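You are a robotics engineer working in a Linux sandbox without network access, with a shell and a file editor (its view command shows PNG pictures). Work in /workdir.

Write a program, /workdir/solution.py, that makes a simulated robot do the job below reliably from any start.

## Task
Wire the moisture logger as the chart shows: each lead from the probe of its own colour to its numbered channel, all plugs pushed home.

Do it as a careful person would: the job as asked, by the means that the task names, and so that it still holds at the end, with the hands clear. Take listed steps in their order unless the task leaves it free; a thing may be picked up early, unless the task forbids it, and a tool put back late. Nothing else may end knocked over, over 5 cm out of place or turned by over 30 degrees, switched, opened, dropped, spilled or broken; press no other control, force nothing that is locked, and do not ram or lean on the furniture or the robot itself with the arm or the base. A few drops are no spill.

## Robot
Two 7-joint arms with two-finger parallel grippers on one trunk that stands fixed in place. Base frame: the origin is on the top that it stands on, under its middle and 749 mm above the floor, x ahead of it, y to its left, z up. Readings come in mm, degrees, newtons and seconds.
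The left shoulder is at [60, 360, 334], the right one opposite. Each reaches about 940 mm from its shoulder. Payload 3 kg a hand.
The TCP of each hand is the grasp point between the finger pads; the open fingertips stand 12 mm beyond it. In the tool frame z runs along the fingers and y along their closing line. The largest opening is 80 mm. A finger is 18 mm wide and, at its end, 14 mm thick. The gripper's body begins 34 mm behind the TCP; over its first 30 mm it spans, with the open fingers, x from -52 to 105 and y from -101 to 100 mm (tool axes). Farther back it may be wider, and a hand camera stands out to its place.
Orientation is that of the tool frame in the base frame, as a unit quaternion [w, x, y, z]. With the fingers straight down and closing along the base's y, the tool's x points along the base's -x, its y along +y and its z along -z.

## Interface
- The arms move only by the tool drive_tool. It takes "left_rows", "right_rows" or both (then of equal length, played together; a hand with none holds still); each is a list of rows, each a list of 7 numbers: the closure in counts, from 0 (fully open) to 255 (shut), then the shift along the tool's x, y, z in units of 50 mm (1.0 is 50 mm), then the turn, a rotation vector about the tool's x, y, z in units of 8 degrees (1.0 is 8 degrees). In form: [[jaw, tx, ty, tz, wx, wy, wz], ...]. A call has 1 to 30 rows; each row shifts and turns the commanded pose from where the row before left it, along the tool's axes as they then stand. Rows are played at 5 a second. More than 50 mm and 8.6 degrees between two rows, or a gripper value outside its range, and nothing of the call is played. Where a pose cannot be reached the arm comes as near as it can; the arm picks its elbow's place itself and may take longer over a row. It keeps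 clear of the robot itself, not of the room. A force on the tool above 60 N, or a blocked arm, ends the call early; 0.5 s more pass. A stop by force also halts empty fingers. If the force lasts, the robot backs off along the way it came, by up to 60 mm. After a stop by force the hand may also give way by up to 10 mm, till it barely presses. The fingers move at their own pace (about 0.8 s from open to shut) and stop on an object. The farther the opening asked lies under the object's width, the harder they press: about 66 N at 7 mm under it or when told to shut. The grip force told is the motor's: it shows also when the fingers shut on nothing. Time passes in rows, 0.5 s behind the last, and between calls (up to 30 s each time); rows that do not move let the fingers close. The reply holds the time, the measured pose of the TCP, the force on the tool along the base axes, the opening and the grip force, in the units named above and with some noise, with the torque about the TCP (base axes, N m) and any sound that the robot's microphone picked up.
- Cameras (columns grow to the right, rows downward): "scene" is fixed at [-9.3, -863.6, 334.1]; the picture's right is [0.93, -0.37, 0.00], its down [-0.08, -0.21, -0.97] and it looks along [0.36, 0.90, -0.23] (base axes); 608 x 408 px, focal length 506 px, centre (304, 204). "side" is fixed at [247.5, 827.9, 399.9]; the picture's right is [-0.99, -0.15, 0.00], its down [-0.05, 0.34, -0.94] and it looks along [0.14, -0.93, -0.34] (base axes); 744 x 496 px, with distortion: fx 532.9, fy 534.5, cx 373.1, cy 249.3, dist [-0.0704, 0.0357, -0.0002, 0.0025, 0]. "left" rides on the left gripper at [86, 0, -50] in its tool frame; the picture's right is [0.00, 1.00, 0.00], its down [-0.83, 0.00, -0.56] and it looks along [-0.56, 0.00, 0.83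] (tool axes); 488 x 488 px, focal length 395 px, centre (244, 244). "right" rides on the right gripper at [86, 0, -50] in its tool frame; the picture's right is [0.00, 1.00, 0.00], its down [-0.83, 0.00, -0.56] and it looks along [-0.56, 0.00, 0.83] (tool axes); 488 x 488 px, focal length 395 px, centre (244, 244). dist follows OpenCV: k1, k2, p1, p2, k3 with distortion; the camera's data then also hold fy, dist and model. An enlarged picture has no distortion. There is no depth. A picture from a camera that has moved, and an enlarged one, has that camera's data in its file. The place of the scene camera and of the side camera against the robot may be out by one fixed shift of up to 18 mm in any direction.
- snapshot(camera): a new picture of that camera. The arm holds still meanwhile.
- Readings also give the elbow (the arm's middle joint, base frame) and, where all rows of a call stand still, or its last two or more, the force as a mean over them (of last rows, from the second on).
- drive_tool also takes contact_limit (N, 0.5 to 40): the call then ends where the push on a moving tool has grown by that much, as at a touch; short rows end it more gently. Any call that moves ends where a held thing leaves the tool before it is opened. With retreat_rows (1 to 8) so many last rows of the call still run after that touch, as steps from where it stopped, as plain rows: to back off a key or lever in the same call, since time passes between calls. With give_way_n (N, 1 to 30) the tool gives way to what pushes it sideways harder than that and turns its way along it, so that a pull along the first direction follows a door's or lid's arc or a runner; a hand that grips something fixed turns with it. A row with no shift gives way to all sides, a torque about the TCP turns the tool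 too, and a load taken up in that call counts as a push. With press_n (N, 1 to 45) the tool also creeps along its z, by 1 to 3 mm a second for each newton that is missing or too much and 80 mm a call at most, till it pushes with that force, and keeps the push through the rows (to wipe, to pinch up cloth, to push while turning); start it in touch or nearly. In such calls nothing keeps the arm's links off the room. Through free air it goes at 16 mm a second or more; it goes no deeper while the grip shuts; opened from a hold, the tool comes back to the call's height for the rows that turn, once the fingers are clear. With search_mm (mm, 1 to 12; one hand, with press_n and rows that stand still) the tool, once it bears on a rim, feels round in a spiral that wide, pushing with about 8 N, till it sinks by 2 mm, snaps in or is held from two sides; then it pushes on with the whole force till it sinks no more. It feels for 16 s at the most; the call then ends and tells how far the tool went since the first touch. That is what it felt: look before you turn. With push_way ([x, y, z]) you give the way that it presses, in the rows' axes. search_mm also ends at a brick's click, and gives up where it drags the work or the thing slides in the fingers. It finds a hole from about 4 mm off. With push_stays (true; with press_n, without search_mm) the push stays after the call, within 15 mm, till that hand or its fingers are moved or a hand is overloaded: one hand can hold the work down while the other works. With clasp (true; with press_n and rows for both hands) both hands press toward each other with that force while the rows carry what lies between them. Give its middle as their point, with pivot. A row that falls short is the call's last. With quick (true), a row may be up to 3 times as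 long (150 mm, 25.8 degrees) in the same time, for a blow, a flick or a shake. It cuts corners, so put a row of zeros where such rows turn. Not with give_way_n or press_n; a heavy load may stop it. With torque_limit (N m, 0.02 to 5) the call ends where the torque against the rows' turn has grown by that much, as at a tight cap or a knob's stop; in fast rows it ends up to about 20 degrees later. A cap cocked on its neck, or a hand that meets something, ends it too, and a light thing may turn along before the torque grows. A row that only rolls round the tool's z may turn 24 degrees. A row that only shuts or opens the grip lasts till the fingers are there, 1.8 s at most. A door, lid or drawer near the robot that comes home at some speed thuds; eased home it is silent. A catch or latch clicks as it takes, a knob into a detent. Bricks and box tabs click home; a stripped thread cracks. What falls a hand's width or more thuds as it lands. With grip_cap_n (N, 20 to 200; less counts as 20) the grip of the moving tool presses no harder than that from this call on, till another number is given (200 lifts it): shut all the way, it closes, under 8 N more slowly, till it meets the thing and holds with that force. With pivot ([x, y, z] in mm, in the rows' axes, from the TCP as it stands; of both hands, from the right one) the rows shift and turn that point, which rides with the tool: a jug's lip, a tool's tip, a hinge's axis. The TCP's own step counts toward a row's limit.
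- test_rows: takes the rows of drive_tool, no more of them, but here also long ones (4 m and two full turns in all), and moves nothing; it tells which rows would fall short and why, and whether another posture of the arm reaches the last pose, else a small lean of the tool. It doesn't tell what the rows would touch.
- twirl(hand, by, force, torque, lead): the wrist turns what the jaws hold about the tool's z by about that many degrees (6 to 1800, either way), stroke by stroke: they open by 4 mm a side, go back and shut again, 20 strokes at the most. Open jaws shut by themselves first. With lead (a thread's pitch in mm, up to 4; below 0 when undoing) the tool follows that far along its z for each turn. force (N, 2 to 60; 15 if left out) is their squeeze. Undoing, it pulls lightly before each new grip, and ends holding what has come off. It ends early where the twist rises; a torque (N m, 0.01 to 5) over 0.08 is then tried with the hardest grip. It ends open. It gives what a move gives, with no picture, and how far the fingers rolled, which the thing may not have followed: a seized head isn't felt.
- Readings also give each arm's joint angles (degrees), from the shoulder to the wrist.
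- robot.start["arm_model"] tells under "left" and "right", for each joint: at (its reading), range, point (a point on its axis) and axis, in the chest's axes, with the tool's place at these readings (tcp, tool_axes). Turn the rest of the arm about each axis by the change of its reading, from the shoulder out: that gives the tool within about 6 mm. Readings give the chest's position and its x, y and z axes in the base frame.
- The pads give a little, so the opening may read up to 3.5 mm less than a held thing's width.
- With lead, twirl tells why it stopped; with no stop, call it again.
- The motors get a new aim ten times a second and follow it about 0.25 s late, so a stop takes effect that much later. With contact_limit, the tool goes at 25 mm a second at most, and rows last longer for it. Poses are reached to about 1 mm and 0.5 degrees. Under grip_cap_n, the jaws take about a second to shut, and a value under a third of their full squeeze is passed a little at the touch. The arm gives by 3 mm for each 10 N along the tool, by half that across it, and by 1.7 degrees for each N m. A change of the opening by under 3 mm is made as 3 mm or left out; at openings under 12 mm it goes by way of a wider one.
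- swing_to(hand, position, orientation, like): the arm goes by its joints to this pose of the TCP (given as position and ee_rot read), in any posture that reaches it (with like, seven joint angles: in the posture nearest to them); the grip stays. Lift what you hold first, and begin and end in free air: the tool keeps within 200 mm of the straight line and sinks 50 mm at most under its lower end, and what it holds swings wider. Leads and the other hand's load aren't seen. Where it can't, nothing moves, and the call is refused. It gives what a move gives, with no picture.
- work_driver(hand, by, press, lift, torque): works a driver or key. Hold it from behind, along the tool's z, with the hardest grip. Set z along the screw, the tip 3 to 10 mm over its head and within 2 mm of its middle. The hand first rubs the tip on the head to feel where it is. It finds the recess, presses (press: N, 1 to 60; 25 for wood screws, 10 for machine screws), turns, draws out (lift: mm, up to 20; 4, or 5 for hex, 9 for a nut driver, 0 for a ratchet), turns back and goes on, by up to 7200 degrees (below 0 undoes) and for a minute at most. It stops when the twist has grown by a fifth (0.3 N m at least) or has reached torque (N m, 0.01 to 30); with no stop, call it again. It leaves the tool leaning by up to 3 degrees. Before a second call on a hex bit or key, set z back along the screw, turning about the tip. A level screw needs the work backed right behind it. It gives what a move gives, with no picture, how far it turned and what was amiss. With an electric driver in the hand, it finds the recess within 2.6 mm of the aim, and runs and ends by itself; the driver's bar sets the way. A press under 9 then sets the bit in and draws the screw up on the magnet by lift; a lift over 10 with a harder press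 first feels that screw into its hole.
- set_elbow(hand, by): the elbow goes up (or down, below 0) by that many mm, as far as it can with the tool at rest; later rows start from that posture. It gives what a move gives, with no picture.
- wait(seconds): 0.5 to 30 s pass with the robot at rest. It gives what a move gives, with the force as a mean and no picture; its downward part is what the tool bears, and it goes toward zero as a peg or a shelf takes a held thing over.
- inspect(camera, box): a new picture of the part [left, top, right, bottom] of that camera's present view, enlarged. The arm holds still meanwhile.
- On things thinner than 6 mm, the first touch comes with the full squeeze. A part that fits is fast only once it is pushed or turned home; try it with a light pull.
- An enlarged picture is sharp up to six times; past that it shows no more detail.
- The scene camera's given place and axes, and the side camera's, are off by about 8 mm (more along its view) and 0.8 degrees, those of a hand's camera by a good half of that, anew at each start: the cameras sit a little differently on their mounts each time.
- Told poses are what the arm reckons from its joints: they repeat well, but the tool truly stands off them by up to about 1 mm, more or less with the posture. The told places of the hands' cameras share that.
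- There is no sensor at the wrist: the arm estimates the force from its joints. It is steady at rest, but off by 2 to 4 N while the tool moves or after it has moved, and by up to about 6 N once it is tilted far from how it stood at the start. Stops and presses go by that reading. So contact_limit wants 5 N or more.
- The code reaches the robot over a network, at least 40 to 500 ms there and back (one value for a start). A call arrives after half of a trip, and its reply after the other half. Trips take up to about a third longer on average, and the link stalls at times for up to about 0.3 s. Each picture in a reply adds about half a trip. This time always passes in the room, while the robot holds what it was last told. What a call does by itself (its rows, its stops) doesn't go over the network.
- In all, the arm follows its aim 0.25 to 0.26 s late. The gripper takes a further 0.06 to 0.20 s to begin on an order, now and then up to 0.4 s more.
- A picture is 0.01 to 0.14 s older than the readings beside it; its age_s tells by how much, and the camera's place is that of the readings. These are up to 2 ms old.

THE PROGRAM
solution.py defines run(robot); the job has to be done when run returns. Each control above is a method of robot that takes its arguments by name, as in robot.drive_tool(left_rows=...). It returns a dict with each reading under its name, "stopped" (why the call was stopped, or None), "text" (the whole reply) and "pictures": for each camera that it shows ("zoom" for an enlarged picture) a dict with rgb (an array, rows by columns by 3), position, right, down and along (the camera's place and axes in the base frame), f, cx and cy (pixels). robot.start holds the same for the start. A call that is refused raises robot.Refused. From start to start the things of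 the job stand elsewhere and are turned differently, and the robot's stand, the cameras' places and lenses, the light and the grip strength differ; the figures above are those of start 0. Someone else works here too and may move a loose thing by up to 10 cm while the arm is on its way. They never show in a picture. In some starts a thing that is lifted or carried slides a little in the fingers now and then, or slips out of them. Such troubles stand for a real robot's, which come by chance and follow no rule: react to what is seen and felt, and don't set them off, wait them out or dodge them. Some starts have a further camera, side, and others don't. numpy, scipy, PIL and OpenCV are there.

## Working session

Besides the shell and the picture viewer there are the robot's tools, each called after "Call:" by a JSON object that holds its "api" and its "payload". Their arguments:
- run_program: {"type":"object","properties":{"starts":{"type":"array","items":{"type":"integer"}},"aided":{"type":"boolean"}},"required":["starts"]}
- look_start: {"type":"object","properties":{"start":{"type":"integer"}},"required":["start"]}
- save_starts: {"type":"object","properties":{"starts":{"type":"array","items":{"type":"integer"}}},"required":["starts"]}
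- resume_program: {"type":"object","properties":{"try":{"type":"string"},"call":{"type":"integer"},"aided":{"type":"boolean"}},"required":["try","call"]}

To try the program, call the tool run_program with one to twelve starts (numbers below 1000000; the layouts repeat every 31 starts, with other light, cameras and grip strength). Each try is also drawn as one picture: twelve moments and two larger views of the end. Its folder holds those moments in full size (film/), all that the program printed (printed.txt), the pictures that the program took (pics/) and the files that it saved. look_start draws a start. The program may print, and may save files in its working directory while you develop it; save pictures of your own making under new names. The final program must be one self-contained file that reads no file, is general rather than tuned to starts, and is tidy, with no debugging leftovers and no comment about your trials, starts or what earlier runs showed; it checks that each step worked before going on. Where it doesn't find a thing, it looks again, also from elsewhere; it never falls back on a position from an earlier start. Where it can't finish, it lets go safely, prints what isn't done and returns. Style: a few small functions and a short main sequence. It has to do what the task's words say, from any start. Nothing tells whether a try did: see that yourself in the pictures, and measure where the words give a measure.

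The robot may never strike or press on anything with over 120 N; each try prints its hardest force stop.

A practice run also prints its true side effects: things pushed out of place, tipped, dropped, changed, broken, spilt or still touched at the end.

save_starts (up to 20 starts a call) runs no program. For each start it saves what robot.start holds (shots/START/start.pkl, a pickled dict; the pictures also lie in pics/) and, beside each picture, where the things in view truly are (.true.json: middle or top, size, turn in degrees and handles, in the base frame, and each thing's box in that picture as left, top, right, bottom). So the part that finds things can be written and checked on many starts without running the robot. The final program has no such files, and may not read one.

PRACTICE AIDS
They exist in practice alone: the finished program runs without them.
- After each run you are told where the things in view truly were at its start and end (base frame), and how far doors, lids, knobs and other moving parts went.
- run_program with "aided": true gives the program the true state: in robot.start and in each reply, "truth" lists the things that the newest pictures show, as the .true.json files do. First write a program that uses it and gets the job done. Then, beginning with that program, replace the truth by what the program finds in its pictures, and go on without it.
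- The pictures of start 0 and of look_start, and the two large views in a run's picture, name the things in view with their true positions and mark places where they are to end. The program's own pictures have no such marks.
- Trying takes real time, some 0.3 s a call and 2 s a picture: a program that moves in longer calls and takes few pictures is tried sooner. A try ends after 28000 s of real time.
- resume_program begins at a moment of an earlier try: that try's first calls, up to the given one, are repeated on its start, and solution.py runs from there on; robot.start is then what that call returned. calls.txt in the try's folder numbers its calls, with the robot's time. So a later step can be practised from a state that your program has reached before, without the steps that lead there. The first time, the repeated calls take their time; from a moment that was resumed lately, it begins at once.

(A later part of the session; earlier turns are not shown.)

View /workdir/v/a.png

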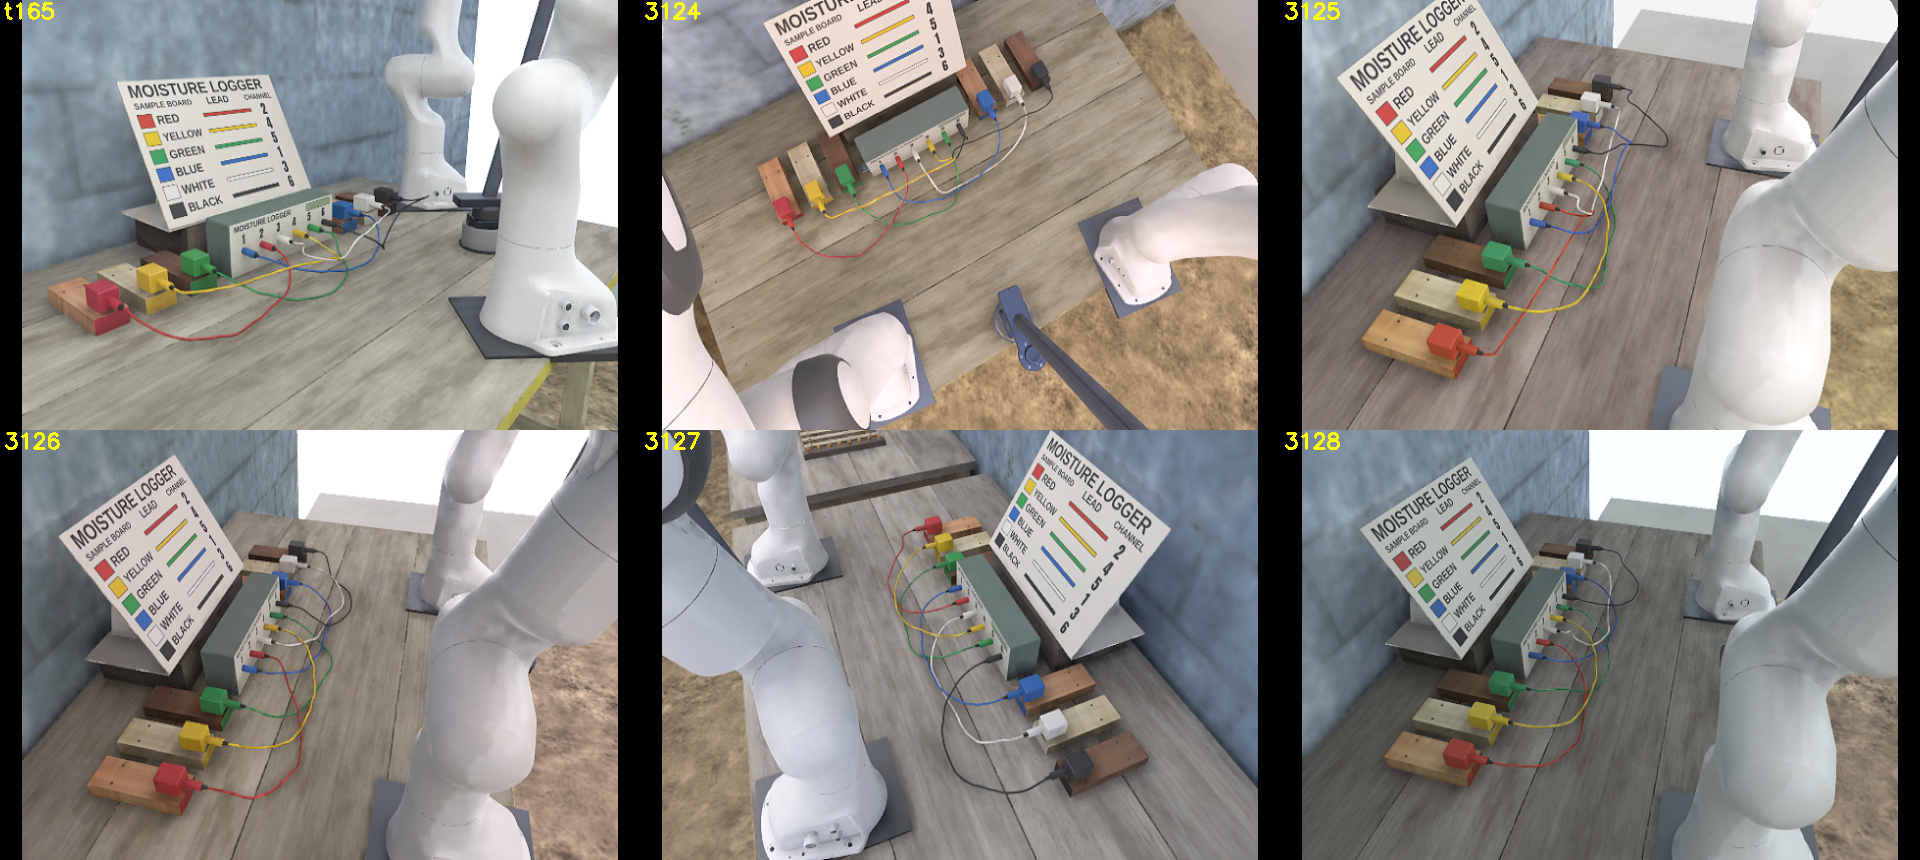

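View /workdir/v/b.png

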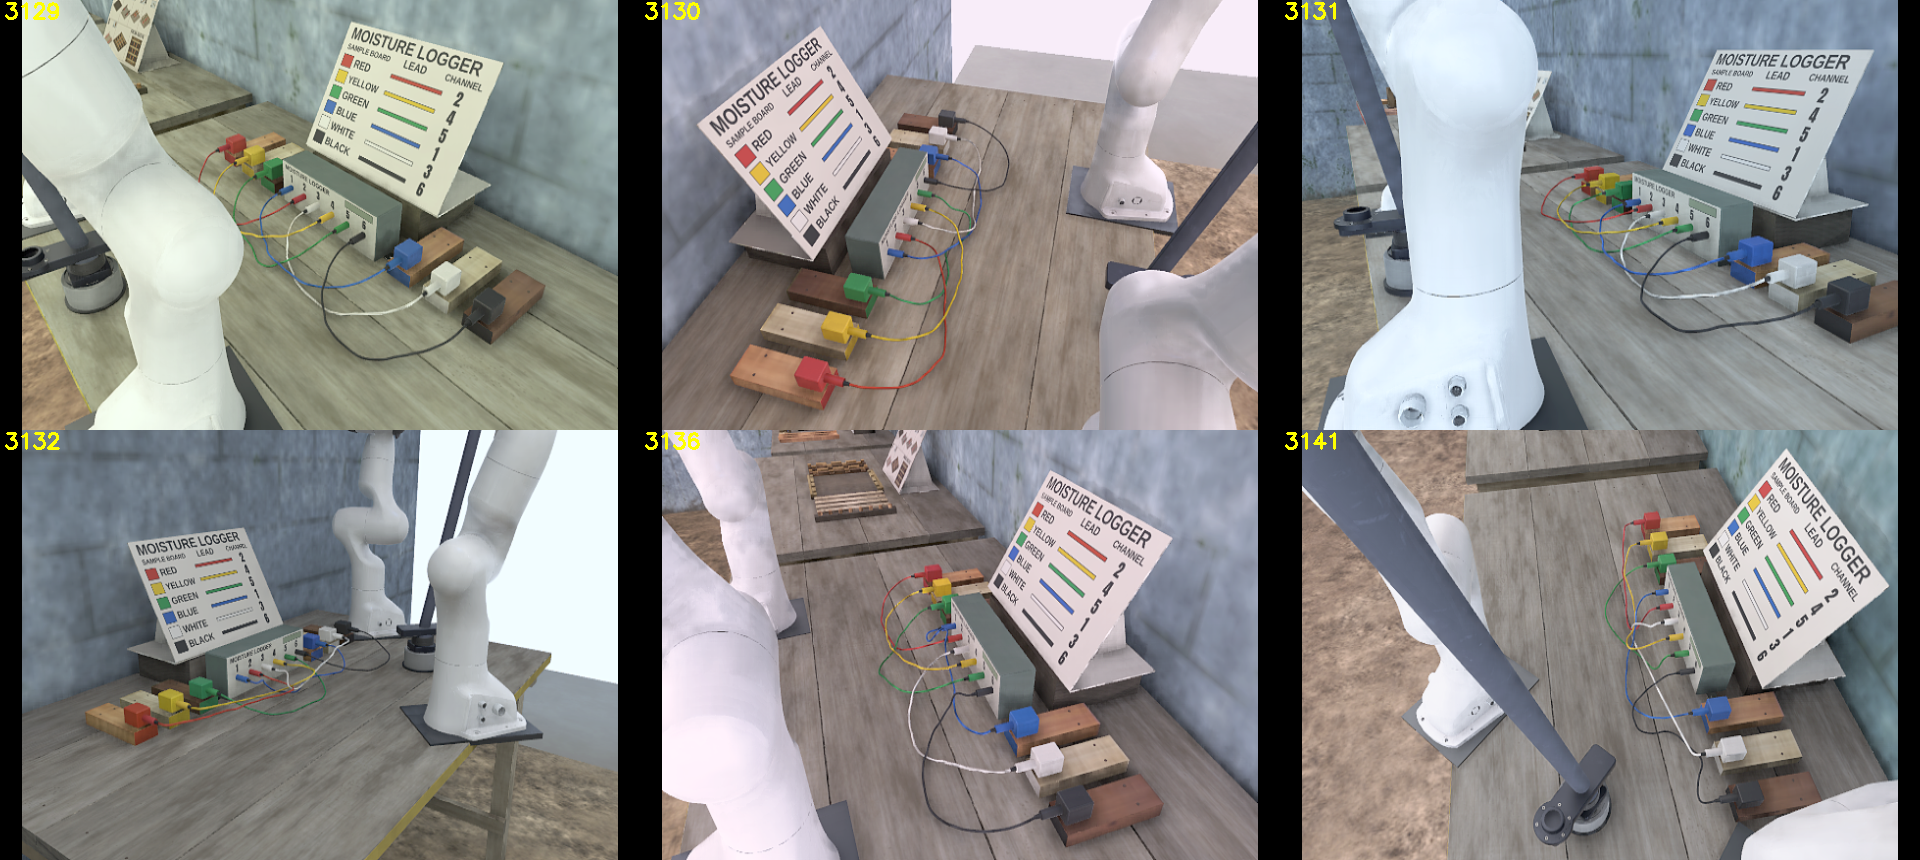

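```bash
cd /workdir && cat dev/fp.py; for s in 165 3132; do ls runs/052_start$s; ls runs/052_start$s/pics | grep png | tail -12; done
python3 - <<'E'
import cv2,glob,numpy as np
out=[]
for s,(x0,y0,x1,y1) in (('165',(280,160,440,270)),('3132',(260,160,420,270))):
    im=cv2.imread(sorted(glob.glob('runs/052_start%s/film/11_*'%s))[0]); k=im.shape[1]/640; j=im.shape[0]/430
    print(im.shape)
    c=im[int(y0*j):int(y1*j),int(x0*k):int(x1*k)]
    c=cv2.resize(c,(900,620),interpolation=cv2.INTER_CUBIC); c=(255*(c/255.)**0.6).astype(np.uint8)
    cv2.putText(c,s,(4,24),0,.9,(0,255,255),2); out.append(c)
cv2.imwrite('v/c.png',np.hstack(out))
E
```

```text
"""fp.py cols scale RUN n n n ...: montage of a final-build try's own pictures -> v/a.png"""
import sys,glob,cv2,numpy as np
cols,sc,d=int(sys.argv[1]),float(sys.argv[2]),sys.argv[3]
ims=[]
for n in sys.argv[4:]:
    if ':' in n: d,n=n.split(':')
    f=glob.glob('runs/%s/pics/%03d_*.png'%(d,int(n)))[0]
    im=cv2.resize(cv2.imread(f),None,fx=sc,fy=sc,interpolation=cv2.INTER_AREA)
    cv2.putText(im,f.split('/')[-1][:-4],(4,14),0,.5,(0,255,255),1); ims.append(im)
while len(ims)%cols: ims.append(0*ims[0])
cv2.imwrite('v/a.png',np.vstack([np.hstack(ims[i:i+cols]) for i in range(0,len(ims),cols)]))
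calls.txt
film
film.png
pics
printed.txt
solution.py
917_right.png
919_right.png
922_right.png
925_right.png
928_right.png
932_right.png
966_right.png
968_right.png
971_right.png
974_right.png
977_right.png
982_left.png
calls.txt
film
film.png
pics
printed.txt
solution.py
931_left.png
933_left.png
936_left.png
939_left.png
942_left.png
950_right.png
970_right.png
972_right.png
975_right.png
978_right.png
981_right.png
985_right.png
(400, 640, 3)
(400, 640, 3)
```

View /workdir/v/c.png

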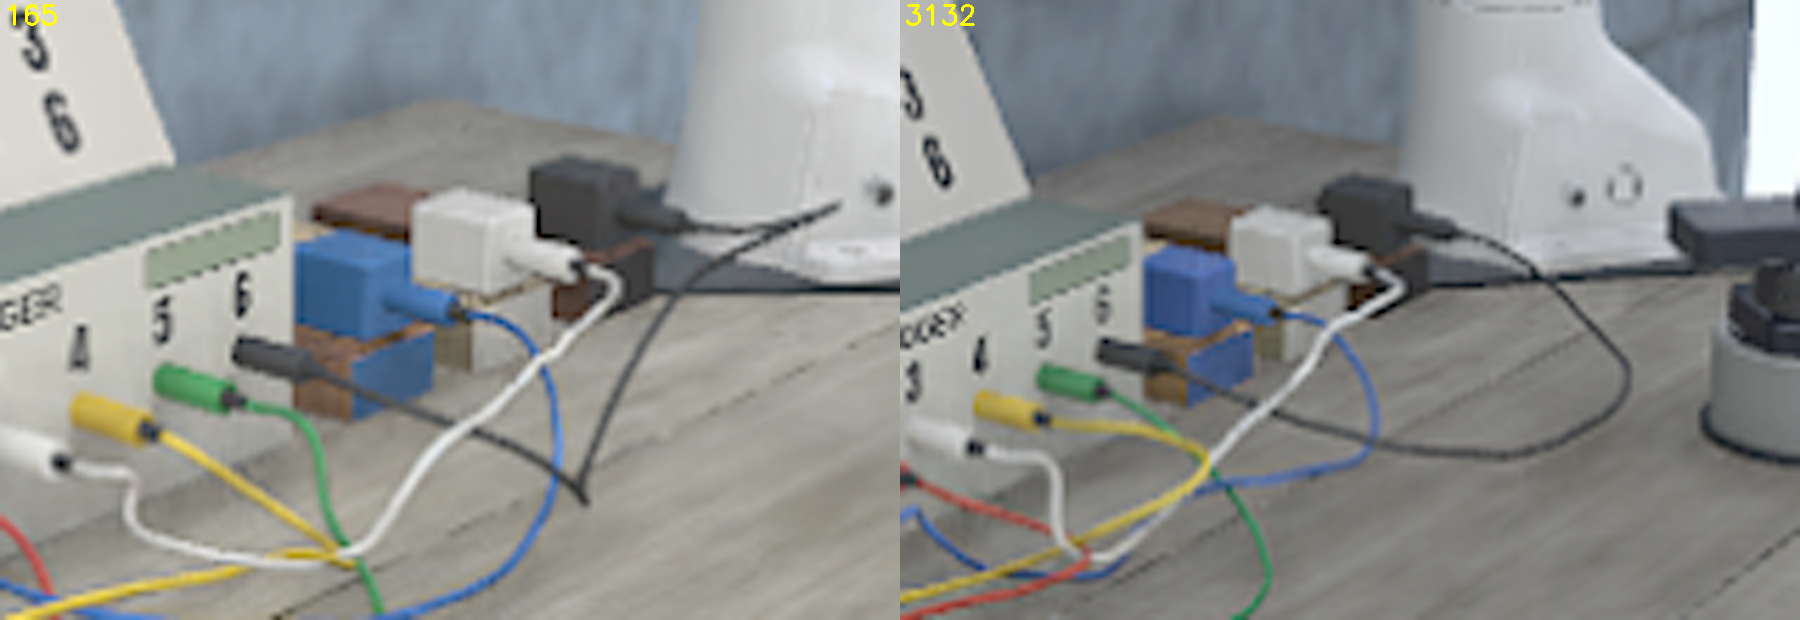

